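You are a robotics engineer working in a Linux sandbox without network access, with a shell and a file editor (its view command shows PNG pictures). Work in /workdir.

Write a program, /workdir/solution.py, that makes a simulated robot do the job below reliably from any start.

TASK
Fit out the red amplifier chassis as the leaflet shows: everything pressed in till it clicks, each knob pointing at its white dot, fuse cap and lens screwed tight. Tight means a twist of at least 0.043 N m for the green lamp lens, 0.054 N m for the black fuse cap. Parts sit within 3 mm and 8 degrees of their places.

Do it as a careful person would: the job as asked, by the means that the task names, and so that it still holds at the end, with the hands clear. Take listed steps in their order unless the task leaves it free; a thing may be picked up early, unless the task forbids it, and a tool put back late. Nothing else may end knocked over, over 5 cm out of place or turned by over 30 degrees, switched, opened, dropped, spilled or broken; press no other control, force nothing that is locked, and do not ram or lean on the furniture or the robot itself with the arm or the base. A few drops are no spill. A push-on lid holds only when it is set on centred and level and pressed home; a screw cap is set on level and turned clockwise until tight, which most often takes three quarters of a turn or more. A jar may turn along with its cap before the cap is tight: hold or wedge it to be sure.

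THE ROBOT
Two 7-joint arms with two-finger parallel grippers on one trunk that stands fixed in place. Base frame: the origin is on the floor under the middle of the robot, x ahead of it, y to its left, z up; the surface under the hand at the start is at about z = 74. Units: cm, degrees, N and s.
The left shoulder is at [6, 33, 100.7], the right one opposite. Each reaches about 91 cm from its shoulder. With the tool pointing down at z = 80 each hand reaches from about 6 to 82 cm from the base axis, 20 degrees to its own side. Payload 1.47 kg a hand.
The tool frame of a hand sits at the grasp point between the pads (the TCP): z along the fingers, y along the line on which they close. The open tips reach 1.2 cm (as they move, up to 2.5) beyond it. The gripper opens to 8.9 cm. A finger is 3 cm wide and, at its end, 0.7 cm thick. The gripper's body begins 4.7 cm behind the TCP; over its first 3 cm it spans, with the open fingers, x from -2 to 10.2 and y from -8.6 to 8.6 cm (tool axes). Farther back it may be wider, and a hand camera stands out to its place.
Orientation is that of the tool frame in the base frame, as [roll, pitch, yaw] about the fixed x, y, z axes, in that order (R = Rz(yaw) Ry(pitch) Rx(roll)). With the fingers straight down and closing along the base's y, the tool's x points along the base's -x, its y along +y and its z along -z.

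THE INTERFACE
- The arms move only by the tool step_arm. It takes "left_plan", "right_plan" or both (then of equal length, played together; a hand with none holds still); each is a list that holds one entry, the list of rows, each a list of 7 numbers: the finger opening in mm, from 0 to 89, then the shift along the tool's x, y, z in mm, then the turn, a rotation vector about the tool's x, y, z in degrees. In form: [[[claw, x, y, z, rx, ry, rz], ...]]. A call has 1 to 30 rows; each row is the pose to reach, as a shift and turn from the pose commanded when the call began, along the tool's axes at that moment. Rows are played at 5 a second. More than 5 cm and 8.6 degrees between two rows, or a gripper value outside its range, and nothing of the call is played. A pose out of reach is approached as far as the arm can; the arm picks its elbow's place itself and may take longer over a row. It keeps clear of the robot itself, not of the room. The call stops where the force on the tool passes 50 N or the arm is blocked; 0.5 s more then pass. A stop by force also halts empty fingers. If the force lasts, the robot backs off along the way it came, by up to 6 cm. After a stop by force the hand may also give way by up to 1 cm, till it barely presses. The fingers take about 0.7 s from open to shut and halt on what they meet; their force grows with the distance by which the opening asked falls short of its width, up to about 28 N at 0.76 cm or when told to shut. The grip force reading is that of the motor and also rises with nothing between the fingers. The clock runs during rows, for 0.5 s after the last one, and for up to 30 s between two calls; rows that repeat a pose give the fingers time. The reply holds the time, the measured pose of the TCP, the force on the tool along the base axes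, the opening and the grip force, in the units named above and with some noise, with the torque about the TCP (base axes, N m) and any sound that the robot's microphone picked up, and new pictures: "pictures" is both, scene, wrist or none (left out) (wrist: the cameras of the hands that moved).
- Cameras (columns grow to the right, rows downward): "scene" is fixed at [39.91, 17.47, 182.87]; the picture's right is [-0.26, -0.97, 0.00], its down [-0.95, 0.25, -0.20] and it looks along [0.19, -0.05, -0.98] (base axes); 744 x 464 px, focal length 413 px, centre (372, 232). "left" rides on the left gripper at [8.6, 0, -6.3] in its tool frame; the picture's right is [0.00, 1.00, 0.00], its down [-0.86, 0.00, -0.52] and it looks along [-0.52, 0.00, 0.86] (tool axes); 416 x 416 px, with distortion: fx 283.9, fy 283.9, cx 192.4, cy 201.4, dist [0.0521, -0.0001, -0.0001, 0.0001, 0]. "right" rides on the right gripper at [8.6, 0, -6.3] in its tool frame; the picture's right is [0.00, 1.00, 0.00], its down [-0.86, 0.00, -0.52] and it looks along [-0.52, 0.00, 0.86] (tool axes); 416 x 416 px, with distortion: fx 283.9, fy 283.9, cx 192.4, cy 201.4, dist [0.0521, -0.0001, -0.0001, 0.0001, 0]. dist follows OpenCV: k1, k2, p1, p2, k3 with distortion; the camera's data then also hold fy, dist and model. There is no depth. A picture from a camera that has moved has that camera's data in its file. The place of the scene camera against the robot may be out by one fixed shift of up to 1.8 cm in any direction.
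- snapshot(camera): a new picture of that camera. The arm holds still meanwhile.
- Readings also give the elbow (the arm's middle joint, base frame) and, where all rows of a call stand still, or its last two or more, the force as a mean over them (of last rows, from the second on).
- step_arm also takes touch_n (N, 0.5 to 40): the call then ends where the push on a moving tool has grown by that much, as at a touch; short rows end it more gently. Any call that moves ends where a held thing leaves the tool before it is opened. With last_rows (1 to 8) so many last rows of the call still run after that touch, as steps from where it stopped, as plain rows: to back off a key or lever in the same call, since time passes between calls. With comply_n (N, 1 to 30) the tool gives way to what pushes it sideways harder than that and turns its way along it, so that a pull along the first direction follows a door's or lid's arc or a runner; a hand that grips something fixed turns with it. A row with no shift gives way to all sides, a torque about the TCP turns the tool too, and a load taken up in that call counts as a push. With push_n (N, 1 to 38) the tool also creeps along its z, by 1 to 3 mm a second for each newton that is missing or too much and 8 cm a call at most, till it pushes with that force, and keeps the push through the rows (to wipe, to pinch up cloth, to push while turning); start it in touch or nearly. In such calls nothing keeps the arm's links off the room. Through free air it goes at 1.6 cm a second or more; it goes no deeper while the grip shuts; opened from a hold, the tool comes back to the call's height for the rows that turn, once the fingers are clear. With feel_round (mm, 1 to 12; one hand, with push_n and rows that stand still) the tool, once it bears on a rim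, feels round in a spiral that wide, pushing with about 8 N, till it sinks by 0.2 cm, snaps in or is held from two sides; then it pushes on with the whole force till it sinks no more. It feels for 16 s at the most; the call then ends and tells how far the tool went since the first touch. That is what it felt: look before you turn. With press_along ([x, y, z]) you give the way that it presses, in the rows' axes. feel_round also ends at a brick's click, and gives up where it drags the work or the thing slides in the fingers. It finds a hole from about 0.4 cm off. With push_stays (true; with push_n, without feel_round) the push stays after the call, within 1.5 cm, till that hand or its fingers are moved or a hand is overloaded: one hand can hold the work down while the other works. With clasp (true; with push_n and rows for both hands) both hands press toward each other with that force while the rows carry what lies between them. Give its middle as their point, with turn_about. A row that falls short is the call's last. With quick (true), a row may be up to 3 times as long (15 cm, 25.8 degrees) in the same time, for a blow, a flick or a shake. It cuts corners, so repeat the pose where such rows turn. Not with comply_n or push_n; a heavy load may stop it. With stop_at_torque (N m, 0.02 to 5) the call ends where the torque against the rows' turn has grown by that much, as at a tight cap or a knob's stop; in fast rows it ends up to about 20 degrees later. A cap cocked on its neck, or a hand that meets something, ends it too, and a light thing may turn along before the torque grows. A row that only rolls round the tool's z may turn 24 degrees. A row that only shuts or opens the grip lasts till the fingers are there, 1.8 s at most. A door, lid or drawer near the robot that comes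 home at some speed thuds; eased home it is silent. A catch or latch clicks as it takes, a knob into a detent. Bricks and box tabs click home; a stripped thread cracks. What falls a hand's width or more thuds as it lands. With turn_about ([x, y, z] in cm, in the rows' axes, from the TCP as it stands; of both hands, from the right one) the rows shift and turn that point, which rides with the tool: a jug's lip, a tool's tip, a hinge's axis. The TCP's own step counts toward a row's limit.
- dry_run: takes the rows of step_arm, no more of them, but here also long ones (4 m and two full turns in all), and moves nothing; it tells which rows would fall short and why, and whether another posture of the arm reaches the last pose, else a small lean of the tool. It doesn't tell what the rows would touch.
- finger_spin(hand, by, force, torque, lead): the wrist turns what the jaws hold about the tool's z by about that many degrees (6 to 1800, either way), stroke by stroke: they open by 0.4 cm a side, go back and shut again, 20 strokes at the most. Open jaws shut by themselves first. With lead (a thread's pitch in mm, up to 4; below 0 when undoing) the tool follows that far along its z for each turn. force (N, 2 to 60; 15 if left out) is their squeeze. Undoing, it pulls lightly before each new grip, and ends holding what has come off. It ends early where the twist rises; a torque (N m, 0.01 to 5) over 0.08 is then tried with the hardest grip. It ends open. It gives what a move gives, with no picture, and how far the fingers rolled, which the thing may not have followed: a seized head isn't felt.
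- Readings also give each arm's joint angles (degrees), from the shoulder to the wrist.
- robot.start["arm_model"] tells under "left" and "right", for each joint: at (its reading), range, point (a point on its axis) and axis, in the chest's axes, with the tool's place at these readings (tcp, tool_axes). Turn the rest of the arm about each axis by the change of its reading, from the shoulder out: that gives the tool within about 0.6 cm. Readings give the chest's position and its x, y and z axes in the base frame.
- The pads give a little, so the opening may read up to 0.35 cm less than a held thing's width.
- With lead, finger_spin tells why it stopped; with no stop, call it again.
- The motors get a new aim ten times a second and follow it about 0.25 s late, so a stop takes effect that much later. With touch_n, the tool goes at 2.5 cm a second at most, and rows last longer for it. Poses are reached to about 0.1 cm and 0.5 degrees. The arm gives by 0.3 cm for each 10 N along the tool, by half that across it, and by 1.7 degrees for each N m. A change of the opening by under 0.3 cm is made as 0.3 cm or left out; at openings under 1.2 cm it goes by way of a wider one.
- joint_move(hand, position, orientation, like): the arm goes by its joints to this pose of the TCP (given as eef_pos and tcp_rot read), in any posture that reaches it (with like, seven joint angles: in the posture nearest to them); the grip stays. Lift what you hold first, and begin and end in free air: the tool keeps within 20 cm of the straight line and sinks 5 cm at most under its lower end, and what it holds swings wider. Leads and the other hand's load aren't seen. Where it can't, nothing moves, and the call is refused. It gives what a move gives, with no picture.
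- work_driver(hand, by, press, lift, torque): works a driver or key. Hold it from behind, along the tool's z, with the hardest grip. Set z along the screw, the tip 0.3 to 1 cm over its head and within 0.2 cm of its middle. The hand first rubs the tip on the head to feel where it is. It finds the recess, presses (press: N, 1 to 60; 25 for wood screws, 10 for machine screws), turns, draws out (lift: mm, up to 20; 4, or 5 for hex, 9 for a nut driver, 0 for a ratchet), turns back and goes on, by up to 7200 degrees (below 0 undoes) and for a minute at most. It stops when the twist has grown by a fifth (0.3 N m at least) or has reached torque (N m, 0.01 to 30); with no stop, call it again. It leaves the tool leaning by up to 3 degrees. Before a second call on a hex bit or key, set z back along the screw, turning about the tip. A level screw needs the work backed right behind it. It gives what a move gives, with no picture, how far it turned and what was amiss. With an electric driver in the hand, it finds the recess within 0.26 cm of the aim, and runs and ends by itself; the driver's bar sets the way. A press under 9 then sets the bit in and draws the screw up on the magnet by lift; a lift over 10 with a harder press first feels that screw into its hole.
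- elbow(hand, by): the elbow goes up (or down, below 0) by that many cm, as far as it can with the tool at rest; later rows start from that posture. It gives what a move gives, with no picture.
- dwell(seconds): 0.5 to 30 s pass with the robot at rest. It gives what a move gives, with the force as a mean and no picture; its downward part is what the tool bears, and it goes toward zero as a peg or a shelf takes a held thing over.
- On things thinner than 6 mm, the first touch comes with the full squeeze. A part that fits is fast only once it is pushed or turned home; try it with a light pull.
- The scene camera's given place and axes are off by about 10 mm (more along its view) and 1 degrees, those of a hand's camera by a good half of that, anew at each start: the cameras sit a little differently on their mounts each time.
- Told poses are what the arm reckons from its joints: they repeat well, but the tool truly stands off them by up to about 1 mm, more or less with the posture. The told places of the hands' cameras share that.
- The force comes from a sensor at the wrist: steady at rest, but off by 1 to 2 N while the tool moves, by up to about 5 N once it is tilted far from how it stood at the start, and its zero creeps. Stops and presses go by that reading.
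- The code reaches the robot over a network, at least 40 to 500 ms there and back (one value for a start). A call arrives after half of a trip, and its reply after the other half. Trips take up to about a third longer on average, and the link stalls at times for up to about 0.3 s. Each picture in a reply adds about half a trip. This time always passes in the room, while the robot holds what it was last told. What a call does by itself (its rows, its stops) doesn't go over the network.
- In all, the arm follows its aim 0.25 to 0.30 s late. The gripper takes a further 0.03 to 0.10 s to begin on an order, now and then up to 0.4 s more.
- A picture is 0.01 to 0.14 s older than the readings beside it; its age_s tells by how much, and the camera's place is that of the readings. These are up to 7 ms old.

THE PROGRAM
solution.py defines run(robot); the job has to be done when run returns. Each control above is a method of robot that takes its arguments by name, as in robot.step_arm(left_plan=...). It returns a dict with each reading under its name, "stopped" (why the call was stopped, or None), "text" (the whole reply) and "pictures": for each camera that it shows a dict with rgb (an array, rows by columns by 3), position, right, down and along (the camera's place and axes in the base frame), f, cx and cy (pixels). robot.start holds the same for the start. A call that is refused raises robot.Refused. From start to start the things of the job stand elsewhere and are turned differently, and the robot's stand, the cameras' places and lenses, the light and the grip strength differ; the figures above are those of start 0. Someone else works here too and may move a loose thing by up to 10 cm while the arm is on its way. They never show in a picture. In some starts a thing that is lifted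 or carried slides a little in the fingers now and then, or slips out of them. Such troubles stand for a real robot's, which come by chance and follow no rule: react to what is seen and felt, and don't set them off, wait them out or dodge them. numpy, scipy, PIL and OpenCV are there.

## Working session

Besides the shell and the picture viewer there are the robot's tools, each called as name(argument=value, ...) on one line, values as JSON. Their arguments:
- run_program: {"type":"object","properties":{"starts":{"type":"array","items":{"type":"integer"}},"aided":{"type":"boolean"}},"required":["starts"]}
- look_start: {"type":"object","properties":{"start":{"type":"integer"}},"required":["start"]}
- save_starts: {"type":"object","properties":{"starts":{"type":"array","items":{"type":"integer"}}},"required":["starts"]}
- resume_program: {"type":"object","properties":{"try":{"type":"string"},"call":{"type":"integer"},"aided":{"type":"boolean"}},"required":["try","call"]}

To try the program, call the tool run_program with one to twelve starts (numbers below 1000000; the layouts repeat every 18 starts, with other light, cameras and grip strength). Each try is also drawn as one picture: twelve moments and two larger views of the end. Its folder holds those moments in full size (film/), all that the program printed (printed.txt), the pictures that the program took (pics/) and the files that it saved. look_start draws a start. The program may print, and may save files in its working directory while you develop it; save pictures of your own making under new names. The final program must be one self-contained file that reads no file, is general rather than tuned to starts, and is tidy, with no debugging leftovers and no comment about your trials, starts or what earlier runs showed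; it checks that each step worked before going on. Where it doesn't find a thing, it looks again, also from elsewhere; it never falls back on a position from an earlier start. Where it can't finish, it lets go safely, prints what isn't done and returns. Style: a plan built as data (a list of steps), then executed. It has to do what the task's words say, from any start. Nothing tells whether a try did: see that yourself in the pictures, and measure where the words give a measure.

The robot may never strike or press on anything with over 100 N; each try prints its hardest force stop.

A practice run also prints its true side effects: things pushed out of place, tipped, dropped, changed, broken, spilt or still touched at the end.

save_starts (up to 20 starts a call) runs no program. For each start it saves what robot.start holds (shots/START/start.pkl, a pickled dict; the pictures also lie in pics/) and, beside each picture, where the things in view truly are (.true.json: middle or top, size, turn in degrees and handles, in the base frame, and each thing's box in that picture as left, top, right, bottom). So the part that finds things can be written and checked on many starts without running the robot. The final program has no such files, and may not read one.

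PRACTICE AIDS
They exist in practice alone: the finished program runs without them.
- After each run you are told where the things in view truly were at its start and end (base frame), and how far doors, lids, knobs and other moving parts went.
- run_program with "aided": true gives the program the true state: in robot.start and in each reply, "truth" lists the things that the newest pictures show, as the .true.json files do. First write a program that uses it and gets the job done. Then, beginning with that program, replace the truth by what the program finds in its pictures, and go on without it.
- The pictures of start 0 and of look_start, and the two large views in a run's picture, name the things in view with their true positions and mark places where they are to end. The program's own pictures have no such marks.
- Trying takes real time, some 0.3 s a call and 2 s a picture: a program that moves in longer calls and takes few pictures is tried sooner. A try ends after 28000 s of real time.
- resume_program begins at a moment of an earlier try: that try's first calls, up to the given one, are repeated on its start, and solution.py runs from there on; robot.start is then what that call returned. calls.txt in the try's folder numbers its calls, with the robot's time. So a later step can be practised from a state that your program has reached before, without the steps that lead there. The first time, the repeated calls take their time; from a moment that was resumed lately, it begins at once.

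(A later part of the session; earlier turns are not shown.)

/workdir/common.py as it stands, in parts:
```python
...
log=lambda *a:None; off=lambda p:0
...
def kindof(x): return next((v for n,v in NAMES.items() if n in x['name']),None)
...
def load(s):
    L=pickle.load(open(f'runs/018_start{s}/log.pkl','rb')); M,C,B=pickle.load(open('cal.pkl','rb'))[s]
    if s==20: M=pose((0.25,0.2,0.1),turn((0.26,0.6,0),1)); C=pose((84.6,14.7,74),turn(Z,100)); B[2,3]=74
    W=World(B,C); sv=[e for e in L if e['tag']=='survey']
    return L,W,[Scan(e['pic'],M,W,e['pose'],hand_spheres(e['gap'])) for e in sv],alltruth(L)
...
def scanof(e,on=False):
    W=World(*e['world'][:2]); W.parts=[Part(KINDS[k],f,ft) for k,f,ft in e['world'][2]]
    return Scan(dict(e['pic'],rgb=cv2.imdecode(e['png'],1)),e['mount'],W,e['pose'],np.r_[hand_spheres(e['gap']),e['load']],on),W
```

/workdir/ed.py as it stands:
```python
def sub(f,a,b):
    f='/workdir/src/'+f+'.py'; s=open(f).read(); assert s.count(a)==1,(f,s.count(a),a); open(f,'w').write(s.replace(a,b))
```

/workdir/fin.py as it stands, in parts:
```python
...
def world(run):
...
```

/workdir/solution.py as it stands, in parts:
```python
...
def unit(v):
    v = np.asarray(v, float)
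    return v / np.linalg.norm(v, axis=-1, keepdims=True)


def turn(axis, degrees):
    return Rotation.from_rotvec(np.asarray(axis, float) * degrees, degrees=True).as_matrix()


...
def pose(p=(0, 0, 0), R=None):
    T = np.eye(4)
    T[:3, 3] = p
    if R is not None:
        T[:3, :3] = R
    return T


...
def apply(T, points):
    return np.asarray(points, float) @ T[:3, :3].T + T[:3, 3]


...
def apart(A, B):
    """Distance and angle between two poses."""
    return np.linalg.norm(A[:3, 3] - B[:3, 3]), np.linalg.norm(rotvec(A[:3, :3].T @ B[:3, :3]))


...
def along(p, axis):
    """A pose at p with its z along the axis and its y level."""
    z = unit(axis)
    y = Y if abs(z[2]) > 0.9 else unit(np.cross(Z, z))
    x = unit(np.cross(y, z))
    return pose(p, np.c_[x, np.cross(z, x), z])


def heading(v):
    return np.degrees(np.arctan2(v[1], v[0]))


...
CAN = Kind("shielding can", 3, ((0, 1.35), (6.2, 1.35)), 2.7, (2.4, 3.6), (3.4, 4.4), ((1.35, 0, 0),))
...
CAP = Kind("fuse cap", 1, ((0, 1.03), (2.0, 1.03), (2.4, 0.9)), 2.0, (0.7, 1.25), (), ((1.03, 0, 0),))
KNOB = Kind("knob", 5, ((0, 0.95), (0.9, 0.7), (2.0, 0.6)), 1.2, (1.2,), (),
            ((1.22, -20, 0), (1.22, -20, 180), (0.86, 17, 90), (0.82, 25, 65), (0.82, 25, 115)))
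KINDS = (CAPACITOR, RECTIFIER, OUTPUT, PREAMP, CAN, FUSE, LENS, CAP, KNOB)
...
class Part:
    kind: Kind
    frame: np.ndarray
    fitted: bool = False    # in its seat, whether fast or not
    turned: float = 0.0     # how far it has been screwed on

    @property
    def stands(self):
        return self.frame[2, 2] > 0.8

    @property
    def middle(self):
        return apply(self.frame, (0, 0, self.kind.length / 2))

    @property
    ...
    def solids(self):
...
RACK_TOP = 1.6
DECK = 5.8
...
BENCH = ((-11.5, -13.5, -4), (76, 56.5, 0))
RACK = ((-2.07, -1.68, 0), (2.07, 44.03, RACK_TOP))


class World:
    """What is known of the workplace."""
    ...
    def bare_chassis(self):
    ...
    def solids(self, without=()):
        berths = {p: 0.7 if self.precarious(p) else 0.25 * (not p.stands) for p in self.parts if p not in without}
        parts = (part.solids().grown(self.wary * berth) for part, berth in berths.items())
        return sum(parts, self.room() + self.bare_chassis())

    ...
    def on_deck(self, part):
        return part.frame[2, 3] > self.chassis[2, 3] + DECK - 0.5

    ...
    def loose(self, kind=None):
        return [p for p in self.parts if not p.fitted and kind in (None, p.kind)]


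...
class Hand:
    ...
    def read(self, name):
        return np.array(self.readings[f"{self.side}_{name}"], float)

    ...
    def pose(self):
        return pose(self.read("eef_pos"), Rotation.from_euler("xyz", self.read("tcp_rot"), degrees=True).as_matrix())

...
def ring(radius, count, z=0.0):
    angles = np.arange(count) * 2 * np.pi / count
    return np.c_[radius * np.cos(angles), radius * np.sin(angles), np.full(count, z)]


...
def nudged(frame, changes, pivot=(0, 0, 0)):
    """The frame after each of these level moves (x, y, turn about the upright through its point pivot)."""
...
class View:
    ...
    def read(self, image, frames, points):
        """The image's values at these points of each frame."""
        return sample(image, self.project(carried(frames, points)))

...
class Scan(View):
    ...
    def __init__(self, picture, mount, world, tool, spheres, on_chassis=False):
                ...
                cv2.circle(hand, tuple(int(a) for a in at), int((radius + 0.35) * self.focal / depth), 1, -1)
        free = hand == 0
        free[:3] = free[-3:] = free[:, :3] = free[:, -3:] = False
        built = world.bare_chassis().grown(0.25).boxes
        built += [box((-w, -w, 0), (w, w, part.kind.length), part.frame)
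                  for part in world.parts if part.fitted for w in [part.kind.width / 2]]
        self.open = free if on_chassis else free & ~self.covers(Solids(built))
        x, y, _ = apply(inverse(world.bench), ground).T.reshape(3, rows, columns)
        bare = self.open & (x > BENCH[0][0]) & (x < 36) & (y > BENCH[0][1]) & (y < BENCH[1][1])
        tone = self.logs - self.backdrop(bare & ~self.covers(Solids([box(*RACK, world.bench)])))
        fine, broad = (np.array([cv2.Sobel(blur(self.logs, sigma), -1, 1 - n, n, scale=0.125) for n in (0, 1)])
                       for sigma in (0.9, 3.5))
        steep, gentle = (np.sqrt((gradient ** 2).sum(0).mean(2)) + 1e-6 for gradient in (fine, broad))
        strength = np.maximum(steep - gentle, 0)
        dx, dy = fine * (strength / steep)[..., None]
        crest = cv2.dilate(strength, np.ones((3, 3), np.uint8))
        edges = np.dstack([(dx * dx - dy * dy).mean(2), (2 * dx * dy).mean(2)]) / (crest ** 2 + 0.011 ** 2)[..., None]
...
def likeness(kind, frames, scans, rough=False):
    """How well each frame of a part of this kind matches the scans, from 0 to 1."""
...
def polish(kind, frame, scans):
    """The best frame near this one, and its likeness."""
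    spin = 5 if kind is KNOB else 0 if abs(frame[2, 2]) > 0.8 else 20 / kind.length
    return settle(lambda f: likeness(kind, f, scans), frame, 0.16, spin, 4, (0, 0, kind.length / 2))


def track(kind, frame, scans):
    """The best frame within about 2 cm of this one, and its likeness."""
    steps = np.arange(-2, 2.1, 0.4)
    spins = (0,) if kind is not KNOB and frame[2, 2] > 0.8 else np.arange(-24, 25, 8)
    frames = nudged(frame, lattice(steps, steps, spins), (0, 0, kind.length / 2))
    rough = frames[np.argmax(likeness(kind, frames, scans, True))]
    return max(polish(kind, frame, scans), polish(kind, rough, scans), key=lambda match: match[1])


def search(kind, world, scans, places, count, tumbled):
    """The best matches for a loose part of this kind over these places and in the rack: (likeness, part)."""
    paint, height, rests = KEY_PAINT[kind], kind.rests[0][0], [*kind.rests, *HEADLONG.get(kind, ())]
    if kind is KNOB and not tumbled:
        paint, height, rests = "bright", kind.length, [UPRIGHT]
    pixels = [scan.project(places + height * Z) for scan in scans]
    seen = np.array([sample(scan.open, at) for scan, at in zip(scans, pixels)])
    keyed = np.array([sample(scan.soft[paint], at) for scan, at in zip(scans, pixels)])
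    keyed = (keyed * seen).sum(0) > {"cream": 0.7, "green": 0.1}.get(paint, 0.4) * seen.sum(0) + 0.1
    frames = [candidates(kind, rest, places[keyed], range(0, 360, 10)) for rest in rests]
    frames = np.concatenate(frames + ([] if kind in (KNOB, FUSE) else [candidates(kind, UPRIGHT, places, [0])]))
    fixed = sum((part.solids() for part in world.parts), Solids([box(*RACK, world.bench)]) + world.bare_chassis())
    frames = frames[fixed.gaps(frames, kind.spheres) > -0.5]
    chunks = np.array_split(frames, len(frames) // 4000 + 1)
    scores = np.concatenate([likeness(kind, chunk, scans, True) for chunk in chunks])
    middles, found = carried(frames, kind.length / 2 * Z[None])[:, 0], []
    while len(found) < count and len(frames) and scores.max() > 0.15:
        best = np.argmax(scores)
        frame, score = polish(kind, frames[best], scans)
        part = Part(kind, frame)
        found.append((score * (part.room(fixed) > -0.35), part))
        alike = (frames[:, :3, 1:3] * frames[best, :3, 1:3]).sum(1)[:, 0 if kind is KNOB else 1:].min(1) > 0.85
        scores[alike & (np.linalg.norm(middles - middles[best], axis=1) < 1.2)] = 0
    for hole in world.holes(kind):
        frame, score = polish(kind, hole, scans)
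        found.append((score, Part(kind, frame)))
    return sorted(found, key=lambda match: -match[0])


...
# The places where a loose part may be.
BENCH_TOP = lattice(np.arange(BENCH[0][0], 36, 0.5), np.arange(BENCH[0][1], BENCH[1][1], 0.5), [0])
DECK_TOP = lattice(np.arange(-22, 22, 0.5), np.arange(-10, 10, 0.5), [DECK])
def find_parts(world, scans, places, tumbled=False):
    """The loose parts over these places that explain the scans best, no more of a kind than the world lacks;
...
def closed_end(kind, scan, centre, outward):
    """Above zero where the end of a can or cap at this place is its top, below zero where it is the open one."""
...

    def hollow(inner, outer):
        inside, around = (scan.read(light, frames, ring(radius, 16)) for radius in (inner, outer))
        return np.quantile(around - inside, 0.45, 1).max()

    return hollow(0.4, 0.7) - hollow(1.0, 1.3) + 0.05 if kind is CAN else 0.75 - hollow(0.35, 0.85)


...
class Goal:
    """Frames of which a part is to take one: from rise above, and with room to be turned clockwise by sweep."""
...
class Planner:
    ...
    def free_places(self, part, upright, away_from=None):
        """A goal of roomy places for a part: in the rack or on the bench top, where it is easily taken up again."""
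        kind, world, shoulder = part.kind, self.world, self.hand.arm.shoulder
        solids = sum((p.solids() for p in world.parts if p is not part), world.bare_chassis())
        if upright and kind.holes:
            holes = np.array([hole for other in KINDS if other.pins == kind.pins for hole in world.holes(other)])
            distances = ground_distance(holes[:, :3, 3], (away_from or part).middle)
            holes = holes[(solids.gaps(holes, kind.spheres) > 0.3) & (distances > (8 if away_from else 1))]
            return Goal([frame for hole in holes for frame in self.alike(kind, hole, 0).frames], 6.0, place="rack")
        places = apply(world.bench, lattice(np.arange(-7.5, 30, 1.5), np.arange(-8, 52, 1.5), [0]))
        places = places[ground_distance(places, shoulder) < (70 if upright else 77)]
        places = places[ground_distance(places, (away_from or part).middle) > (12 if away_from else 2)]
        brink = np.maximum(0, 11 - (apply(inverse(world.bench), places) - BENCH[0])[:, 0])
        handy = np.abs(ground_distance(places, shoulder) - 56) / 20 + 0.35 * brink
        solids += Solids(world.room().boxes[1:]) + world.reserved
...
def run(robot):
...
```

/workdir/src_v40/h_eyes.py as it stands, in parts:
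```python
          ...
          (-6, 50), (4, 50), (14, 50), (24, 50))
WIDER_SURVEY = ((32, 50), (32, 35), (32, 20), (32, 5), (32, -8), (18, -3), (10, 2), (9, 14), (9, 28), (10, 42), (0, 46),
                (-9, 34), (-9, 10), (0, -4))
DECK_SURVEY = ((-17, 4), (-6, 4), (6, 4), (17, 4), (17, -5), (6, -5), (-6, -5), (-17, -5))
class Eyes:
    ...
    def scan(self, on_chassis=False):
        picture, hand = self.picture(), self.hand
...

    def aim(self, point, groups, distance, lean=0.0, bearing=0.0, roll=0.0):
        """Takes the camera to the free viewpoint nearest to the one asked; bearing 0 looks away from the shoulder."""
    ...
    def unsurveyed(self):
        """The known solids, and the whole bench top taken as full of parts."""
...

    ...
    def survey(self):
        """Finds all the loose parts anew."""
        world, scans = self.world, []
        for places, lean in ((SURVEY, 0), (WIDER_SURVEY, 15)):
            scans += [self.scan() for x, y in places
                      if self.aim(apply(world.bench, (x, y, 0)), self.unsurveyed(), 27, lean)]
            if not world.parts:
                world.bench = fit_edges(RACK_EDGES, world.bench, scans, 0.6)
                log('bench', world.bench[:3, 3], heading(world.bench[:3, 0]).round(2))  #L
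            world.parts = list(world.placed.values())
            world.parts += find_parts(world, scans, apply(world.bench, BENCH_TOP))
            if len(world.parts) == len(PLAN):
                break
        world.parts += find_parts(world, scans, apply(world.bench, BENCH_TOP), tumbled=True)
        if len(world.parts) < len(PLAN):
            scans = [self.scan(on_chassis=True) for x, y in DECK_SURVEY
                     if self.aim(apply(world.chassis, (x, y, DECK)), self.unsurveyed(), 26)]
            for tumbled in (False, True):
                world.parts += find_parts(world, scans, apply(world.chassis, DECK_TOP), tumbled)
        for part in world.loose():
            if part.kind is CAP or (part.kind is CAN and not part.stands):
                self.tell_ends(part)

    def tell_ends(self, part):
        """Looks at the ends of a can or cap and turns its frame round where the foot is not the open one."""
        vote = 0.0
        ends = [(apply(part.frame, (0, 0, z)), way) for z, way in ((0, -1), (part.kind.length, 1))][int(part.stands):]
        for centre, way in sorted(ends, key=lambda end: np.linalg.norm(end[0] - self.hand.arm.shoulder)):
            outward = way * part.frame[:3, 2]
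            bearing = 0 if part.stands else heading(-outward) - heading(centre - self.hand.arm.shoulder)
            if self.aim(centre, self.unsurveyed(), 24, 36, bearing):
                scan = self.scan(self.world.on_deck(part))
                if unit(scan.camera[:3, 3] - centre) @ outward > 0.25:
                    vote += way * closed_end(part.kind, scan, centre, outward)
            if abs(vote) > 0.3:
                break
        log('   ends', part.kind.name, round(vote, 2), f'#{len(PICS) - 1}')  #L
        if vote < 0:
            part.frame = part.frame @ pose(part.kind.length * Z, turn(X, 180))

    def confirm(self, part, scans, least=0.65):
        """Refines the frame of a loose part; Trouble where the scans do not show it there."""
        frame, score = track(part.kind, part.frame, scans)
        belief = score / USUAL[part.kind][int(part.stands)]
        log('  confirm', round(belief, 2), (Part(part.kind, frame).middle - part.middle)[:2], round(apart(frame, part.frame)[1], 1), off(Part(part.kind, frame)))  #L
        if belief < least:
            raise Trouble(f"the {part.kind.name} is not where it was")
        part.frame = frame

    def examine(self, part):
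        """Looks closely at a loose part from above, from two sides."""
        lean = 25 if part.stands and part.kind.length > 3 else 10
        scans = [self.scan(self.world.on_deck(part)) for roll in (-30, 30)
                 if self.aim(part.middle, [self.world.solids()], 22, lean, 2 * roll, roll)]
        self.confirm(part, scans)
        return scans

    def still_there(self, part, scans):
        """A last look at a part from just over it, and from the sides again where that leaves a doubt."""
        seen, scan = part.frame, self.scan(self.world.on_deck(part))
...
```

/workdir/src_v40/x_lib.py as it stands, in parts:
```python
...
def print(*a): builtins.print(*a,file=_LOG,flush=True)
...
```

```bash
cd /workdir && cat w25.py; echo ------; cat w26.py; echo -----; cat w27.py; echo ----; cat common.py; cat ed.py; cat mk.sh; cat src/x_log.py; nproc; free -g
```

```text
from common import *
from multiprocessing import Pool
def one(run):
    L=pickle.load(open(run+'/log.pkl','rb'))
    first=next(i for i,e in enumerate(L) if e['world'] and any(KINDS[k] is CAN for k,f,ft in e['world'][2]))
    k0=first-15; last=first+9
    cans=[f for k,f,ft in L[min(last,len(L)-1)]['world'][2] if KINDS[k] is CAN and abs(f[2,2])<0.5]
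    T=[x for e in L[:last] for x in e['truth'] if kindof(x) is CAN]
    S=[scanof(e)[0] for e in L[k0:first+7]]; out=[]
    for f in cans:
        p=Part(CAN,f); x=min(T,key=lambda x:np.linalg.norm(p.middle-x['centre']))
        if np.linalg.norm(p.middle-x['centre'])>1: continue
        rec=[]
        for n,s in enumerate(S):
            for z,way in ((0,-1),(6.2,1)):
                c=apply(f,(0,0,z)); o=way*f[:3,2]; face=unit(s.camera[:3,3]-c)@o
                F=along(c,o)[None]; seen=s.read(s.open,F,ring(1.4,12)).mean()
                if face>0.1 and seen>0.5:
                    u=s.project(c[None])[0]
                    rec.append(dict(n=n,way=way,face=face,seen=seen,v=closed_end(CAN,s,c,o),light=s.light.astype(np.float16),cam=s.camera,c=c,o=o,focal=s.focal,bulge=s.bulge,centre=s.centre,png=L[k0+n]['png']))
        out.append((run.split('/')[-1],p.middle,wrap(x['yaw']-heading(f[:3,2])),rec))
    return out
if __name__=='__main__':
    runs=[r for r in sorted(glob.glob('/workdir/runs/03[04689]*')+glob.glob('/workdir/runs/033*')) if os.path.exists(r+'/log.pkl')]
    R=sum(Pool(2).map(one,runs),[]); pickle.dump(R,open('/tmp/ends.pkl','wb'))
    for run,m,dy,rec in R: print(run,m[:2].round(0),round(dy),' '.join(f"{'*' if r['n']>=15 else ''}{r['way']*r['v']:.2f}({r['face']*r['way']:.1f})" for r in rec))
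------
from common import *
import cv2
R=pickle.load(open('/tmp/ends.pkl','rb')); D=[]
for cid,(run,m,dy,rec) in enumerate(R):
    flip=-1 if (run=='039_start107' and m[0]>70) else 1
    for r in rec: D.append(dict(r,y=r['way']*flip,cid=cid,run=run))
def view(r):
    v=View.__new__(View); v.camera,v.focal,v.bulge,v.centre=r['cam'],r['focal'],r['bulge'],r['centre']; v.light=r['light'].astype(np.float32); return v
def crop(r):
    im=cv2.imdecode(r['png'],1); u=view(r).project(r['c'][None])[0]
    c=cv2.resize(cv2.getRectSubPix(im,(52,52),(float(u[0]),float(u[1]))),(104,104),interpolation=cv2.INTER_CUBIC)
    cv2.putText(c,f"{'C' if r['y']>0 else 'O'} {r['v']:.2f} {r['face']:.1f}",(1,11),0,0.4,(255,255,0),1); return c
if __name__=='__main__':
    for lo,hi in ((0.1,0.2),(0.2,0.3),(0.3,0.45),(0.45,0.65),(0.65,1)):
        for y in (1,-1):
            v=np.array([r['v'] for r in D if lo<=r['face']<hi and r['y']==y]); print(lo,hi,y,len(v),np.percentile(v,(0,5,25,50,75,95,100)))
    good=sorted([r for r in D if r['face']>0.28],key=lambda r:r['v']*r['y'])[:48]
    ims=[crop(r) for r in good]; save(np.vstack([np.hstack(ims[i:i+12]) for i in range(0,48,12)]))
    for name,f in (('sum',lambda r:r['v']*(r['face']>0.25)),('sq',lambda r:r['v']*abs(r['v'])*(r['face']>0.25))):
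        t=np.zeros(len(R))
        for r in D: t[r['cid']]+=r['y']*f(r)
        print(name,np.sort(t)[:14])
-----
from w26 import *
import itertools
from fin import pics,world,scan,World as W_
D=[r for r in D if r['face']>0.22 and r['seen']>0.9]
# add the final run's can
run='040_start202'; P=pics(run); b,ch,mount=world(run); W=World(b,ch); S=[scan(P[k],mount,W) for k in P if 745<=k<=821]
f=polish(CAN,resting(CAN,CAN.rests[0],np.array([64.5,40.2,b[2,3]]),42+180),S)[0]; n0=len(D)
for s in S:
    for z,way in ((0,-1),(6.2,1)):
        c=apply(f,(0,0,z)); o=way*f[:3,2]; face=unit(s.camera[:3,3]-c)@o
        if face>0.22 and s.read(s.open,along(c,o)[None],ring(1.4,12)).mean()>0.9:
            D.append(dict(cid=len(R),y=way,face=face,c=c,o=o,cam=s.camera,focal=s.focal,bulge=s.bulge,centre=s.centre,light=s.light,v=closed_end(CAN,s,c,o)))
print(f[:3,2],[(r['y'],round(r['face'],2),round(float(r['v']),2)) for r in D[n0:]])
RAD=(0.0,0.2,0.4,0.6,0.7,0.8,0.9,1.0,1.1,1.3,1.6)
shifts=lattice((-0.1,0,0.1),(-0.15,0,0.15),np.linspace(-0.6,0.6,13)); A=[]
for r in D:
    v=view(r); F=along(r['c'],r['o'])@[pose(s) for s in shifts]; A.append([v.read(v.light,F,ring(x,16)) for x in RAD])
pickle.dump((np.array(A,np.float32),RAD,np.array([(r['y'],r['face'],r['cid']) for r in D])),open('/tmp/ends2.pkl','wb'))
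----
import os,sys,pickle,json,time,glob
for f in ('a_head','b_robot','c_things','f_view','g_parts'):
    if os.path.exists(f'/workdir/src/{f}.py'): exec(compile(open(f'/workdir/src/{f}.py').read(),f'/workdir/src/{f}.py','exec'))
from m import mont
wrap=lambda d:(d+180.)%360-180
log=lambda *a:None; off=lambda p:0
from PIL import Image
np.set_printoptions(precision=2,suppress=True,linewidth=170)
STARTS=(18,19,20,21,23,24,25,26,27,34)
def save(im,n='m'): Image.fromarray(np.clip(im,0,255).astype(np.uint8)).save(f'/workdir/pics/{n}.png')
NAMES={'capacitor':CAPACITOR,'rectifier':RECTIFIER,'output':OUTPUT,'preamp':PREAMP,'shielding':CAN,'cartridge':FUSE,'lens':LENS,'fuse cap':CAP,'knob':KNOB}
def kindof(x): return next((v for n,v in NAMES.items() if n in x['name']),None)
def alltruth(L):
    out=[]
    for e in L[::-1]:
        for x in e['truth'] or []:
            if kindof(x) and not any(o['name']==x['name'] and np.linalg.norm(np.subtract(o['centre'],x['centre']))<1 for o in out): out.append(x)
    return out
def load(s):
    L=pickle.load(open(f'runs/018_start{s}/log.pkl','rb')); M,C,B=pickle.load(open('cal.pkl','rb'))[s]
    if s==20: M=pose((0.25,0.2,0.1),turn((0.26,0.6,0),1)); C=pose((84.6,14.7,74),turn(Z,100)); B[2,3]=74
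    W=World(B,C); sv=[e for e in L if e['tag']=='survey']
    return L,W,[Scan(e['pic'],M,W,e['pose'],hand_spheres(e['gap'])) for e in sv],alltruth(L)
def loadrun(run):
    return pickle.load(open(glob.glob(f'/workdir/runs/{run}')[0]+'/log.pkl','rb'))
def scanof(e,on=False):
    W=World(*e['world'][:2]); W.parts=[Part(KINDS[k],f,ft) for k,f,ft in e['world'][2]]
    return Scan(dict(e['pic'],rgb=cv2.imdecode(e['png'],1)),e['mount'],W,e['pose'],np.r_[hand_spheres(e['gap']),e['load']],on),W
def sub(f,a,b):
    f='/workdir/src/'+f+'.py'; s=open(f).read(); assert s.count(a)==1,(f,s.count(a),a); open(f,'w').write(s.replace(a,b))
cd /workdir; F="src/a_head.py src/b_robot.py src/c_things.py src/d_hand.py src/f_view.py src/g_parts.py src/h_eyes.py src/e_plan.py src/i_job.py"
if [ "$1" = final ]; then cat $F | grep -v '#L$' > solution.py; else cat $F src/x_log.py $(for f in "$@"; do echo src/$f.py; done) > solution.py; fi; python3 -m py_compile solution.py && rm -rf __pycache__

import pickle, builtins, time, json
_LOG=open('log.txt','w'); PICS=[]; TRUTH=[[]]; T0=time.time()
def wrap(d): return (d+180.0)%360.0-180.0
def log(*a): builtins.print(*a,file=_LOG,flush=True)
np.set_printoptions(precision=2,suppress=True,linewidth=170)
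def note(h,tag):
    st=h.readings; s=h.side
    log(' ',tag,'t',st['clock'],st[s+'_eef_pos'],'F',st[s+'_wrist_force'],'T',st[s+'_ft_torque'],'gap',st[s+'_finger_gap'],st[s+'_grasp_force'],(st['stopped'] or '').partition('): ')[2][:50])
NAMES={'capacitor':CAPACITOR,'rectifier':RECTIFIER,'output':OUTPUT,'preamp':PREAMP,'shielding':CAN,'cartridge':FUSE,'lens':LENS,'fuse cap':CAP,'knob':KNOB}
def kindof(x): return next((v for n,v in NAMES.items() if n in x['name']),None)
def keep(eyes):
    h=eyes.hand; r=h.readings; t=r.get('truth') or []
    TRUTH[0]=t+[o for o in TRUTH[0] if not any(o['name']==x['name'] and (np.linalg.norm(np.subtract(o['centre'],x['centre']))<1 or 'chassis' in x['name']) for x in t)]
    p=dict(r['pictures'][h.side]); w=eyes.world; log(f'      #{len(PICS)}') if 0 else 0
    PICS.append(dict(pic={k:v for k,v in p.items() if k!='rgb'},truth=t,pose=h.pose,gap=h.gap,mount=eyes.mount,t=r['clock'],load=h.load,
                     world=w and (w.bench,w.chassis,[(KINDS.index(q.kind),q.frame,q.fitted) for q in w.parts]),png=cv2.imencode('.png',np.asarray(p['rgb']))[1]))
def near(kind,c):
    return min([x for x in TRUTH[0] if kindof(x) is kind],key=lambda x:np.linalg.norm(c-x['centre']),default=None)
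def off(p):
    c=p.middle+(0.28*p.frame[:3,1] if p.kind is KNOB else 0); x=near(p.kind,c)
    return f"#{len(PICS)-1} err {c-x['centre'] if x else ''}"
def choff(w):
    x=next((x for x in TRUTH[0] if 'chassis' in x['name']),None)
    return f"err {w.chassis[:2,3]-x['centre'][:2]} {wrap(heading(w.chassis[:3,0])-x['yaw']):.1f}" if x else ''
def held(job):
    p=Part(job.part.kind,job.held_frame); x=near(p.kind,p.middle); return off(p)+(f" tilt {x['tilt']}" if x else '')
def result(job,p):
    x=near(p.kind,p.middle); return off(p)+(f" tilt {x['tilt']} yaw {wrap(x['yaw']-heading(job.world.chassis[:3,0])):.0f}" if x else '')+f" real {time.time()-T0:.0f}s"
def dump(): pickle.dump(PICS,open('log.pkl','wb'))
def gtag(m):
    g=m.grasp; t=np.degrees(np.arcsin(m.pick.frame[2,1]))
    return ('E' if g.width!=m.part.kind.width else f"{np.degrees(np.arccos(min(1,-g.tool[2,2]))):.0f}"+('' if g.firm else 'w'))+(f't{t:.0f}' if abs(t)>3 else '')
2
               total        used        free      shared  buff/cache   available
Mem:               3           0           3           0           0           3
Swap:              0           0           0
```

```bash
cd /workdir && cat src/f_view.py; cat src/a_head.py; ls runs | tail -30
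```

```text
# ---------------------------------------------------------------- pictures

def blur(image, sigma):
    return cv2.GaussianBlur(image, (0, 0), sigma)


def ramp(value, zero, one):
    return np.clip((value - zero) / (one - zero), 0, 1)


def sample(image, pixels):
    """The image's values at any array of pixel positions; zero outside."""
    count = pixels.size // 2
    grid = np.resize(pixels.astype(np.float32), (count // 1024 + 1, 1024, 2))
    values = cv2.remap(image, grid, None, cv2.INTER_LINEAR) / np.float32(255 if image.dtype == np.uint8 else 1)
    return values.reshape(-1, *image.shape[2:])[:count].reshape(pixels.shape[:-1] + image.shape[2:])


def packed(image):
    """An image of values from 0 to 1, in bytes."""
    return (image * np.float32(255)).astype(np.uint8)


def ring(radius, count, z=0.0):
    angles = np.arange(count) * 2 * np.pi / count
    return np.c_[radius * np.cos(angles), radius * np.sin(angles), np.full(count, z)]


def lattice(*axes):
    return np.stack(np.meshgrid(*axes, indexing="ij"), -1).reshape(-1, len(axes)).astype(float)


def nudged(frame, changes, pivot=(0, 0, 0)):
    """The frame after each of these level moves (x, y, turn about the upright through its point pivot)."""
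    changes = np.atleast_2d(changes)
    centre = apply(frame, pivot)
    moves = np.tile(np.eye(4), (len(changes), 1, 1))
    moves[:, :3, :3] = Rotation.from_rotvec(np.outer(changes[:, 2], Z), degrees=True).as_matrix()
    moves[:, :3, 3] = centre - moves[:, :3, :3] @ centre + changes * (1, 1, 0)
    return moves @ frame


def settle(score, frame, shift, spin, rounds, pivot=(0, 0, 0)):
    """Climbs to the best frame nearby, on a grid that is halved in each round."""
    steps = np.arange(-2, 3)
    grid = lattice(steps * shift, steps * shift, steps * spin if spin else [0])
    for n in range(rounds):
        frames = nudged(frame, grid / 2 ** n, pivot)
        scores = score(frames)
        frame = frames[np.argmax(scores)]
    return frame, scores.max()


class View:
    """A picture of a hand's camera; mount is how that camera really sits against its told place."""

    def __init__(self, picture, mount):
        self.told = pose(picture["position"], np.c_[picture["right"], picture["down"], picture["along"]])
        self.camera = self.told @ mount
        self.focal, self.bulge = picture["f"], picture["dist"][0]
        self.centre = np.array([picture["cx"], picture["cy"]])
        self.logs = np.log(np.asarray(picture["rgb"], np.float32) + 12)
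        tint = self.logs - self.logs[..., 1:2]
        grey = (np.abs(tint).max(2) < 0.2) & (self.logs[..., 1] > 4.3)
        self.logs -= np.median(tint[grey], 0) if grey.sum() > 2000 else 0
        red, green, blue = np.moveaxis(blur(self.logs, 0.8), 2, 0)
        self.red = ramp(red - green, 0.45, 0.75) * ramp(green - blue, 0.55, 0.35)
        self.wood = ramp(red - blue, 0.15, 0.3) * ramp(red - green, 0.6, 0.45) * ramp(green - blue, 0.05, 0.15)
        soft = blur(self.logs[..., 1], 1.2)
        xx, xy, yy = (cv2.Sobel(soft, -1, a, 2 - a, scale=0.25) for a in (2, 1, 0))
        self.specks = np.tanh(np.maximum(-(xx + yy) / 2 - np.hypot((xx - yy) / 2, xy), 0) / 0.04)

    def project(self, points, camera=None):
        camera = (self.camera if camera is None else camera).astype(points.dtype)
        local = (points - camera[:3, 3]) @ camera[:3, :3]
        flat = local[..., :2] / np.maximum(local[..., 2:], 1e-3)
        spread = np.minimum(flat[..., :1] ** 2 + flat[..., 1:] ** 2, 4)
        return np.clip(flat * (1 + self.bulge * spread) * self.focal + self.centre.astype(points.dtype), -3000, 3000)

    def read(self, image, frames, points):
        """The image's values at these points of each frame."""
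        return sample(image, self.project(carried(frames, points)))

    def trace(self, pixels, height):
        """The points at this height that the pixels show."""
        flat = seen = (np.asarray(pixels, float) - self.centre) / self.focal
        for _ in range(3):
            flat = seen / (1 + self.bulge * (flat ** 2).sum(-1, keepdims=True))
        rays = np.c_[flat, np.ones(len(flat))] @ self.camera[:3, :3].T
        return self.camera[:3, 3] + rays * (height - self.camera[2, 3]) / np.minimum(rays[:, 2:], -0.01)


# ---------------------------------------------------------------- finding the chassis and the rack

def chassis_pattern():
    """Points of the chassis with their weights: plus where it is red, minus where it is not."""
    deck = lattice(np.linspace(-21.3, 21.3, 29), np.linspace(-9.3, 9.3, 13), [DECK])
    deck = deck[World(np.eye(4), np.eye(4)).bare_chassis().clearance(deck[:, None] + Z, np.zeros(1)) > 0.99]
    around = np.r_[lattice((-22.7, 22.7), np.linspace(-9, 9, 13), [DECK]),
                   lattice(np.linspace(-21, 21, 29), (-10.7, 10.7), [DECK])]
    posts = [ring(1.2, 6, 7.1) + (*at, 0) for at in OCTALS] + [ring(0.7, 6, 6.7) + (x, VALVE_ROW, 0) for x in PREAMPS]
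    posts += [lattice(np.linspace(10, 17.4, 6), (6.5, 8), [11]), lattice(np.linspace(-5, 0.4, 6), (6.5, 8), [9.8])]
    groups = [(deck, 1.0), (around, -0.3), (np.concatenate(posts), -0.7)]
    return np.concatenate([np.c_[points, np.full(len(points), weight / len(points))] for points, weight in groups])


def rack_pattern():
    """Points of the rack with their weights: plus where it is wood, minus where it is not."""
    (left, start, _), (right, end, _) = RACK
    top = lattice((left + 0.4, right - 0.4), np.linspace(start + 0.4, end - 0.4, 30), [RACK_TOP])
    ends = lattice(np.linspace(-1.4, 1.4, 6), (start + 0.4, end - 0.4), [RACK_TOP])
    around = lattice((left - 0.7, right + 0.7), np.linspace(start, end, 20), [RACK_TOP])
    beyond = lattice(np.linspace(-1.4, 1.4, 6), (start - 0.7, end + 0.7), [RACK_TOP])
    holes = np.concatenate([ring(0.3, 4, RACK_TOP) + (0, y, 0) for kind in KINDS for y in kind.holes])
    groups = [(top, 0.85), (ends, 0.15), (around, -0.35), (beyond, -0.15), (holes, -0.5)]
    return np.concatenate([np.c_[points, np.full(len(points), weight / len(points))] for points, weight in groups])


def find_pattern(view, image, pattern, height, yaws):
    """The frame on the bench where the pattern fits the image's largest patches best, and how well."""
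    count, _, stats, centres = cv2.connectedComponentsWithStats((blur(image, 2) > 0.3).astype(np.uint8))
    middle = np.r_[pattern[:, :2].mean(0), 0]
    best, soft = (None, 0.0), blur(image, 2.5)
    for n in 1 + np.argsort(-stats[1:count, cv2.CC_STAT_AREA])[:2]:
        at = view.trace([centres[n]], height + pattern[0, 2])[0]
        steps = np.arange(-12, 12.1, 1.5)
        frames = nudged(pose((*(at - middle)[:2], height)), lattice(steps, steps, yaws), middle)
        scores = view.read(soft, frames, pattern) @ pattern[:, 3]
        for k in np.argsort(-scores)[:6]:
            found = settle(lambda f: view.read(image, f, pattern) @ pattern[:, 3], frames[k], 0.6, 1.5, 4, middle)
            best = max(best, found, key=lambda b: b[1])
    return best


def find_chassis(view, height):
    return find_pattern(view, view.red, chassis_pattern(), height, np.arange(0, 360, 6))


def find_rack(view, height):
    return find_pattern(view, view.wood, rack_pattern(), height, np.arange(-20, 21, 4))


DIAL = np.r_[[1.95 * level(90 + a) for a in np.linspace(-135, 135, 11) if a], [2.36 * Y]]
DOTS = np.concatenate([DIAL + (x, CONTROL_ROW, DECK) for x in SHAFTS])


def spot_dots(view, chassis, reach):
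    """The dots of the dials that the view shows, and their pixels, with the chassis up to reach from this frame."""
    steps, soft = np.arange(-reach, reach + 0.01, 0.15), blur(view.specks, 1.3)
    frames = nudged(chassis, lattice(steps, steps, np.linspace(-1, 1, 5) * reach), DOTS.mean(0))
    deeper = np.linspace(-1.2, 1.2, 9) * reach if reach > 2 else (-0.35 * reach, 0, 0.35 * reach)
    frames = np.concatenate([pose(depth * view.camera[:3, 2]) @ frames for depth in deeper])
    best = frames[np.argmax(view.read(soft, frames, DOTS).sum(1))]
    neighbours = best @ [pose(pitch * X) for pitch in np.array([0, -1, 1]) * (SHAFTS[1] - SHAFTS[0])]
    here, *aside = view.read(soft, neighbours, DOTS).sum(1)
    if max(aside) > 1.1 * here:
        return DOTS[:0], DOTS[:0, :2]
    expected = []
    for dial in np.split(DOTS, len(SHAFTS)):
        frame = settle(lambda f: view.read(view.specks, f, dial).sum(1), best, 0.1, 0, 3)[0]
        expected.append(view.project(apply(frame, dial)))
    expected = pixels = np.concatenate(expected)
    window = lattice(np.arange(-2, 2.1, 0.5), np.arange(-2, 2.1, 0.5))
    for _ in range(3):
        weights = sample(view.specks, pixels[:, None] + window) ** 2 + 1e-9
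        pixels = pixels + weights @ window / weights.sum(1, keepdims=True)
    seen = (sample(view.specks, pixels) > 0.25) & (np.linalg.norm(pixels - expected, axis=1) < 1.5)
    seen &= np.repeat(seen.reshape(len(SHAFTS), -1).sum(1) >= 6, len(DIAL))
    return DOTS[seen], pixels[seen]


def fit_dots(views, chassis, mount, reach, calibrate=False):
    """The chassis's frame, and on request the camera's mount, that explain the dots best; None if too few show."""
    sights = [(view, *spot_dots(view, chassis, reach)) for view in views]
    sights = [sight for sight in sights if len(sight[1]) >= 16]
    if len(sights) < (5 if calibrate else 1):
        return None
    free = 1.0 if calibrate else 1e-4
    spread = np.r_[50, 50, 50, 0.1 * free, np.full(6, free), np.full(3 * len(sights), 0.03)]

    def unpack(v):
        return shifted(nudged(chassis, v[:3])[0], v[3] * Z), mount @ pose(v[4:7], turn(v[7:10], 1))

    def misses(v):
        frame, seat = unpack(v)
        out = [(view.project(apply(frame, dots), shifted(view.told @ seat, slack)) - pixels).ravel()
               for (view, dots, pixels), slack in zip(sights, v[10:].reshape(-1, 3))]
        return np.concatenate(out)

    def costs(v):
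        miss = misses(v * spread)
        return np.r_[np.sign(miss) * np.sqrt(np.log1p(miss ** 2)), v]

    v = least_squares(costs, np.zeros(len(spread))).x * spread
    return unpack(v) if np.median(np.abs(misses(v))) < 0.3 + reach / 2 else None
"""Fits out the amplifier chassis as its leaflet shows. Lengths are in cm, angles in degrees."""
from contextlib import suppress
from dataclasses import dataclass
from itertools import islice

import cv2
import numpy as np
from scipy.optimize import least_squares
from scipy.spatial.transform import Rotation

HANDS = ("left", "right")
X, Y, Z = np.eye(3)


class Trouble(Exception):
    """A step did not go as planned."""


class NoWay(Trouble):
    """The arm cannot be brought into a posture."""


# ---------------------------------------------------------------- geometry

def unit(v):
    v = np.asarray(v, float)
    return v / np.linalg.norm(v, axis=-1, keepdims=True)


def turn(axis, degrees):
    return Rotation.from_rotvec(np.asarray(axis, float) * degrees, degrees=True).as_matrix()


def rotvec(R):
    return Rotation.from_matrix(R).as_rotvec(degrees=True)


def pose(p=(0, 0, 0), R=None):
    T = np.eye(4)
    T[:3, 3] = p
    if R is not None:
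        T[:3, :3] = R
    return T


def inverse(T):
    return pose(-T[:3, :3].T @ T[:3, 3], T[:3, :3].T)


def apply(T, points):
    return np.asarray(points, float) @ T[:3, :3].T + T[:3, 3]


def shifted(T, d):
    return pose(T[:3, 3] + d, T[:3, :3])


def between(A, B, t):
    """The pose at the fraction t of the straight way from A to B."""
    w = rotvec(A[:3, :3].T @ B[:3, :3])
    return pose(A[:3, 3] + t * (B[:3, 3] - A[:3, 3]), A[:3, :3] @ turn(w, t))


def apart(A, B):
    """Distance and angle between two poses."""
    return np.linalg.norm(A[:3, 3] - B[:3, 3]), np.linalg.norm(rotvec(A[:3, :3].T @ B[:3, :3]))


def ground_distance(a, b):
    """The distance between points as seen from above."""
    return np.linalg.norm((a - b)[..., :2], axis=-1)


def along(p, axis):
    """A pose at p with its z along the axis and its y level."""
    z = unit(axis)
    y = Y if abs(z[2]) > 0.9 else unit(np.cross(Z, z))
    x = unit(np.cross(y, z))
    return pose(p, np.c_[x, np.cross(z, x), z])


def heading(v):
    return np.degrees(np.arctan2(v[1], v[0]))


def level(degrees):
    return np.array([np.cos(np.radians(degrees)), np.sin(np.radians(degrees)), 0.0])


def pointing(yaw, lean=0.0, roll=0.0):
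    """Tool axes: fingers down, leant toward the heading yaw, camera ahead of them at roll 0."""
    return turn(Z, yaw) @ turn(Y, -lean) @ np.diag([1.0, -1.0, -1.0]) @ turn(Z, roll)

036_start102
036_start103
036_start94
036_start99
037_start101
038_start105
038_start107
038_start108
038_start109
038_start110
038_start111
038_start114
038_start115
038_start117
038_start120
038_start121
038_start124
039_start107
039_start110
039_start115
039_start117
039_start124
039_start138
040_start200
040_start201
040_start202
040_start203
040_start204
040_start205
041_start202
```

```bash
cd /workdir && cat > p41.py <<'EOF'
from ed import sub
sub('c_things','''    turned: float = 0.0     # how far it has been screwed on
''','''    turned: float = 0.0     # how far it has been screwed on
    sure: bool = True       # whether its foot has been told from its top
''')
sub('c_things','''RACK = ((-2.07, -1.68, 0), (2.07, 44.03, RACK_TOP))
''','''RACK = ((-2.07, -1.68, 0), (2.07, 44.03, RACK_TOP))
LEAFLET = 28.0          # the bench's x from which on the leaflet may stand
''')
sub('g_parts','(x < 36)','(x < LEAFLET)')
sub('g_parts','np.arange(BENCH[0][0], 36, 0.5)','np.arange(BENCH[0][0], LEAFLET, 0.5)')
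sub('h_eyes','((32, 50), (32, 35), (32, 20), (32, 5), (32, -8),','((24, 44), (24, 32), (24, 20), (24, 8), (24, -3),')
sub('g_parts','''def track(kind, frame, scans):''','''def refine(kind, frame, scans):
    """Like polish, but a lying part is also tried along its axis, where its likeness has more than one peak."""
    match = polish(kind, frame, scans)
    if abs(frame[2, 2]) < 0.8:
        axis = unit(match[0][:3, 2] * (1, 1, 0))
        frames = nudged(match[0], np.outer(np.linspace(-1.5, 1.5, 21), axis))
        best = frames[np.argmax(likeness(kind, frames, scans))]
        if apart(best, match[0])[0] > 0.25:
            return max(match, polish(kind, best, scans), key=lambda match: match[1])
    return match


def track(kind, frame, scans):''')
sub('g_parts','return max(polish(kind, frame, scans), polish(kind, rough, scans), key','return max(refine(kind, frame, scans), refine(kind, rough, scans), key')
sub('g_parts','frame, score = polish(kind, frames[best], scans)','frame, score = refine(kind, frames[best], scans)')
sub('g_parts','''    def hollow(inner, outer):
        inside, around = (scan.read(light, frames, ring(radius, 16)) for radius in (inner, outer))
        return np.quantile(around - inside, 0.45, 1).max()

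    return hollow(0.4, 0.7) - hollow(1.0, 1.3) + 0.05 if kind is CAN else 0.75 - hollow(0.35, 0.85)
''','''    def hollow(inner, outer, share=0.45):
        inside, around = (scan.read(light, frames, ring(radius, 16)) for radius in (inner, outer))
        return np.quantile(around - inside, share, 1).max()

    return (hollow(0.4, 0.7, 0.27) - hollow(0.8, 1.3) + 0.165) / 2 if kind is CAN else 0.75 - hollow(0.35, 0.85)


def ends(part):
    """The foot and the top of a part: their middle, their outward way, and the sign of that along its axis."""
    return [(apply(part.frame, (0, 0, z)), way * part.frame[:3, 2], way) for z, way in ((0, -1), (part.kind.length, 1))]


def right_way_round(part, scan):
    """Above zero where the scan shows that the foot of a can or cap is its open end, below zero where it is not."""
    return sum(way * closed_end(part.kind, scan, centre, outward) for centre, outward, way in ends(part)
               if unit(scan.camera[:3, 3] - centre) @ outward > 0.23
               and scan.read(scan.open, along(centre, outward)[None], ring(part.kind.width / 2, 12)).mean() > 0.9)
''')
s=open('src/h_eyes.py').read()
a=s.index('    def tell_ends'); b=s.index('    def confirm')
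s=s[:a]+'''    def tell_ends(self, part, scans=()):
        """Looks at the ends of a can or cap and turns its frame round where the foot is not the open one."""
        shoulder, vote = self.hand.arm.shoulder, sum(right_way_round(part, scan) for scan in scans)
        log('   ends before', round(vote, 2))  #L
        nearest_first = sorted(ends(part)[int(part.stands):], key=lambda end: np.linalg.norm(end[0] - shoulder))
        for aside, (centre, outward, _) in product((0, 45, -45), nearest_first):
            bearing = aside + (0 if part.stands else heading(-outward) - heading(centre - shoulder))
            if self.aim(centre, self.unsurveyed(), 24, 36, bearing):
                vote += right_way_round(part, self.scan(self.world.on_deck(part)))
            if abs(vote) > 0.3:
                break
        log('   ends', part.kind.name, round(vote, 2), f'#{len(PICS) - 1}')  #L
        part.sure = abs(vote) > 0.3
        if vote < 0:
            part.frame = part.frame @ pose(part.kind.length * Z, turn(X, 180))

'''+s[b:]
open('src/h_eyes.py','w').write(s)
sub('a_head','from itertools import islice','from itertools import islice, product')
sub('h_eyes','''        self.confirm(part, scans)
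        return scans
''','''        self.confirm(part, scans)
        if not part.sure:
            self.tell_ends(part)
        return scans
''')
sub('h_eyes','''            scans = [self.scan(on_chassis=True) for x, y in DECK_SURVEY
                     if self.aim(apply(world.chassis, (x, y, DECK)), self.unsurveyed(), 26)]
            for tumbled in (False, True):
                world.parts += find_parts(world, scans, apply(world.chassis, DECK_TOP), tumbled)
        for part in world.loose():
            if part.kind is CAP or (part.kind is CAN and not part.stands):
                self.tell_ends(part)
''','''            deck = [self.scan(on_chassis=True) for x, y in DECK_SURVEY
                    if self.aim(apply(world.chassis, (x, y, DECK)), self.unsurveyed(), 26)]
            for tumbled in (False, True):
                world.parts += find_parts(world, deck, apply(world.chassis, DECK_TOP), tumbled)
        for part in world.loose():
            if part.kind is CAP or (part.kind is CAN and not part.stands):
                self.tell_ends(part, scans if part.kind is CAN else ())
''')
sub('e_plan','''        solids = sum((p.solids() for p in world.parts if p is not part), world.bare_chassis())
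''','''        solids = sum((p.solids() for p in world.parts if p is not part), world.bare_chassis())
        if upright and kind is CAN and not part.sure:
            return Goal([], 0.0)
''')
EOF
python3 p41.py && sh mk.sh final && awk 'length>120' solution.py
cat > w30.py <<'EOF'
# first survey of logged runs with the new code: position errors + end votes
from common import *
from multiprocessing import Pool
def one(run):
    L=pickle.load(open(run+'/log.pkl','rb'))
    first=next(i for i,e in enumerate(L) if e['world'] and any(KINDS[k] is CAN for k,f,ft in e['world'][2]))
    k0=first-15; last=first+9
    old=[Part(KINDS[k],f) for k,f,ft in L[min(last,len(L)-1)]['world'][2]]
    T=[x for e in L[:last] for x in e['truth'] if kindof(x)]
    W=World(*L[first]['world'][:2])
    S=[scanof(e)[0] for e in L[k0:first]]; S2=[scanof(e)[0] for e in L[first:first+7]]
    parts=find_parts(W,S,apply(W.bench,BENCH_TOP)); out=[]; errs=[]
    for p in parts:
        c=p.middle+(0.28*p.frame[:3,1] if p.kind is KNOB else 0)
        e=min([np.linalg.norm((c-x['centre'])[:2]) for x in T if kindof(x) is p.kind] or [99]); errs.append((round(e,2),p.kind.name,round(float(p.belief),2)))
        if p.kind is CAN and not p.stands:
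            o=min((o for o in old if o.kind is CAN),key=lambda o:np.linalg.norm(o.middle-p.middle)); sg=np.sign(o.frame[:3,2]@p.frame[:3,2])
            out.append((round(float(sg*sum(right_way_round(p,s) for s in S)),2),round(float(sg*sum(right_way_round(p,s) for s in S2)),2)))
    print(run.split('/')[-1],len(parts),sorted(errs)[-2:],'minbelief',min(e[2] for e in errs),out,flush=True)
if __name__=='__main__':
    runs=[r for r in sorted(glob.glob('/workdir/runs/03[4689]*')+glob.glob('/workdir/runs/033*')) if os.path.exists(r+'/log.pkl')]
    print(len(runs)); Pool(2).map(one,runs,1)
EOF
time OMP_NUM_THREADS=1 timeout 500 python3 w30.py
```

```text
29
033_start76 18 [(99, 'fuse cap', 1.09), (99, 'lamp lens', 1.02)] minbelief 0.85 [(0.36, 0.96), (0.31, 0.62), (0.03, 0.54)]
033_start73 18 [(99, 'fuse cap', 1.03), (99, 'lamp lens', 0.98)] minbelief 0.98 [(0.29, 1.12), (0.62, 0.66), (0.0, 0.83)]
033_start78 18 [(99, 'fuse cap', 1.03), (99, 'lamp lens', 0.9)] minbelief 0.9 [(0.16, 0.51), (0.76, 1.11), (0.43, 0.55)]
033_start80 18 [(99, 'fuse cap', 1.06), (99, 'lamp lens', 0.96)] minbelief 0.96 [(0.23, 0.46), (0.73, 0.57)]
033_start83 18 [(99, 'fuse cap', 1.04), (99, 'lamp lens', 0.98)] minbelief 0.98 [(0.0, 1.14), (1.24, 1.08), (0.35, 0.54)]
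033_start81 18 [(99, 'fuse cap', 1.01), (99, 'lamp lens', 0.97)] minbelief 0.97 [(-0.0, 0.95), (0.22, 0.81)]
034_start92 18 [(99, 'fuse cap', 0.99), (99, 'lamp lens', 0.94)] minbelief 0.94 [(0.22, 0.38), (0.08, 0.28)]
034_start93 18 [(99, 'fuse cap', 1.07), (99, 'lamp lens', 0.97)] minbelief 0.95 [(0.51, 1.0), (1.19, 0.56), (0.22, 0.93)]
034_start94 18 [(99, 'fuse cap', 1.07), (99, 'lamp lens', 0.99)] minbelief 0.8 [(0.33, 0.9), (0.32, 0.67), (0.05, 0.47)]
034_start95 18 [(99, 'fuse cap', 1.04), (99, 'lamp lens', 0.95)] minbelief 0.94 [(0.2, 0.46), (0.78, 0.0)]
034_start96 18 [(99, 'fuse cap', 1.03), (99, 'lamp lens', 0.97)] minbelief 0.86 [(0.47, 0.97), (0.04, 0.39), (-0.0, 0.52)]
034_start98 18 [(99, 'fuse cap', 1.05), (99, 'lamp lens', 0.98)] minbelief 0.98 [(0.24, 0.47), (0.36, 0.37)]
036_start101 18 [(99, 'fuse cap', 1.01), (99, 'lamp lens', 0.94)] minbelief 0.86 [(0.13, 0.96), (0.71, 1.22), (0.36, 0.77)]
036_start100 18 [(99, 'fuse cap', 1.03), (99, 'lamp lens', 0.93)] minbelief 0.93 [(0.0, 0.09), (0.16, 0.3), (0.06, 0.76)]
036_start102 18 [(99, 'fuse cap', 1.05), (99, 'lamp lens', 0.98)] minbelief 0.92 [(0.19, 0.39), (0.09, 0.11), (0.63, 0.29)]
036_start103 18 [(99, 'fuse cap', 1.02), (99, 'lamp lens', 0.97)] minbelief 0.85 [(0.11, 0.39), (0.7, 0.51), (0.19, 0.33)]
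036_start94 18 [(99, 'fuse cap', 1.07), (99, 'lamp lens', 1.02)] minbelief 0.83 [(0.39, 0.82), (0.22, 0.63), (0.03, 0.52)]
036_start99 18 [(99, 'fuse cap', 1.0), (99, 'lamp lens', 0.94)] minbelief 0.94 [(-0.0, 0.75), (0.23, 0.93)]
038_start105 18 [(99, 'fuse cap', 0.96), (99, 'lamp lens', 0.96)] minbelief 0.88 [(0.38, 0.62), (0.68, 0.36)]
038_start108 18 [(99, 'fuse cap', 1.06), (99, 'lamp lens', 0.98)] minbelief 0.98 [(0.68, 0.29), (0.12, 0.48), (0.07, 0.29)]
038_start109 18 [(99, 'fuse cap', 1.04), (99, 'lamp lens', 0.97)] minbelief 0.97 [(-0.0, 0.86), (0.22, 0.93), (0.69, 0.64)]
038_start120 18 [(99, 'fuse cap', 1.09), (99, 'lamp lens', 0.98)] minbelief 0.98 [(0.23, 0.43), (0.18, 0.14), (0.16, 0.38)]
038_start121 18 [(99, 'fuse cap', 1.02), (99, 'lamp lens', 0.97)] minbelief 0.92 [(0.13, 0.33), (0.67, 0.47), (0.23, 0.35)]
039_start107 18 [(99, 'fuse cap', 1.05), (99, 'lamp lens', 0.94)] minbelief 0.94 [(-0.0, -0.58), (0.0, 0.69), (0.35, 1.14)]
039_start110 18 [(99, 'fuse cap', 1.03), (99, 'lamp lens', 0.95)] minbelief 0.95 [(0.12, 0.31), (0.24, 0.31)]
039_start115 18 [(99, 'fuse cap', 1.0), (99, 'lamp lens', 0.9)] minbelief 0.86 [(0.33, 0.37), (0.09, 0.61), (0.63, 0.4)]
039_start117 18 [(99, 'fuse cap', 1.02), (99, 'lamp lens', 0.94)] minbelief 0.94 [(0.49, 0.75), (0.13, 0.82)]
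039_start124 18 [(99, 'fuse cap', 1.03), (99, 'lamp lens', 0.93)] minbelief 0.93 [(0.0, 0.81), (0.1, 0.47), (0.41, 0.58)]
039_start138 18 [(99, 'fuse cap', 1.08), (99, 'lamp lens', 0.97)] minbelief 0.93 [(0.26, 0.37), (0.08, 0.26), (0.3, 0.17)]
real	4m11.752s
user	7m59.244s
sys	0m1.858s
```

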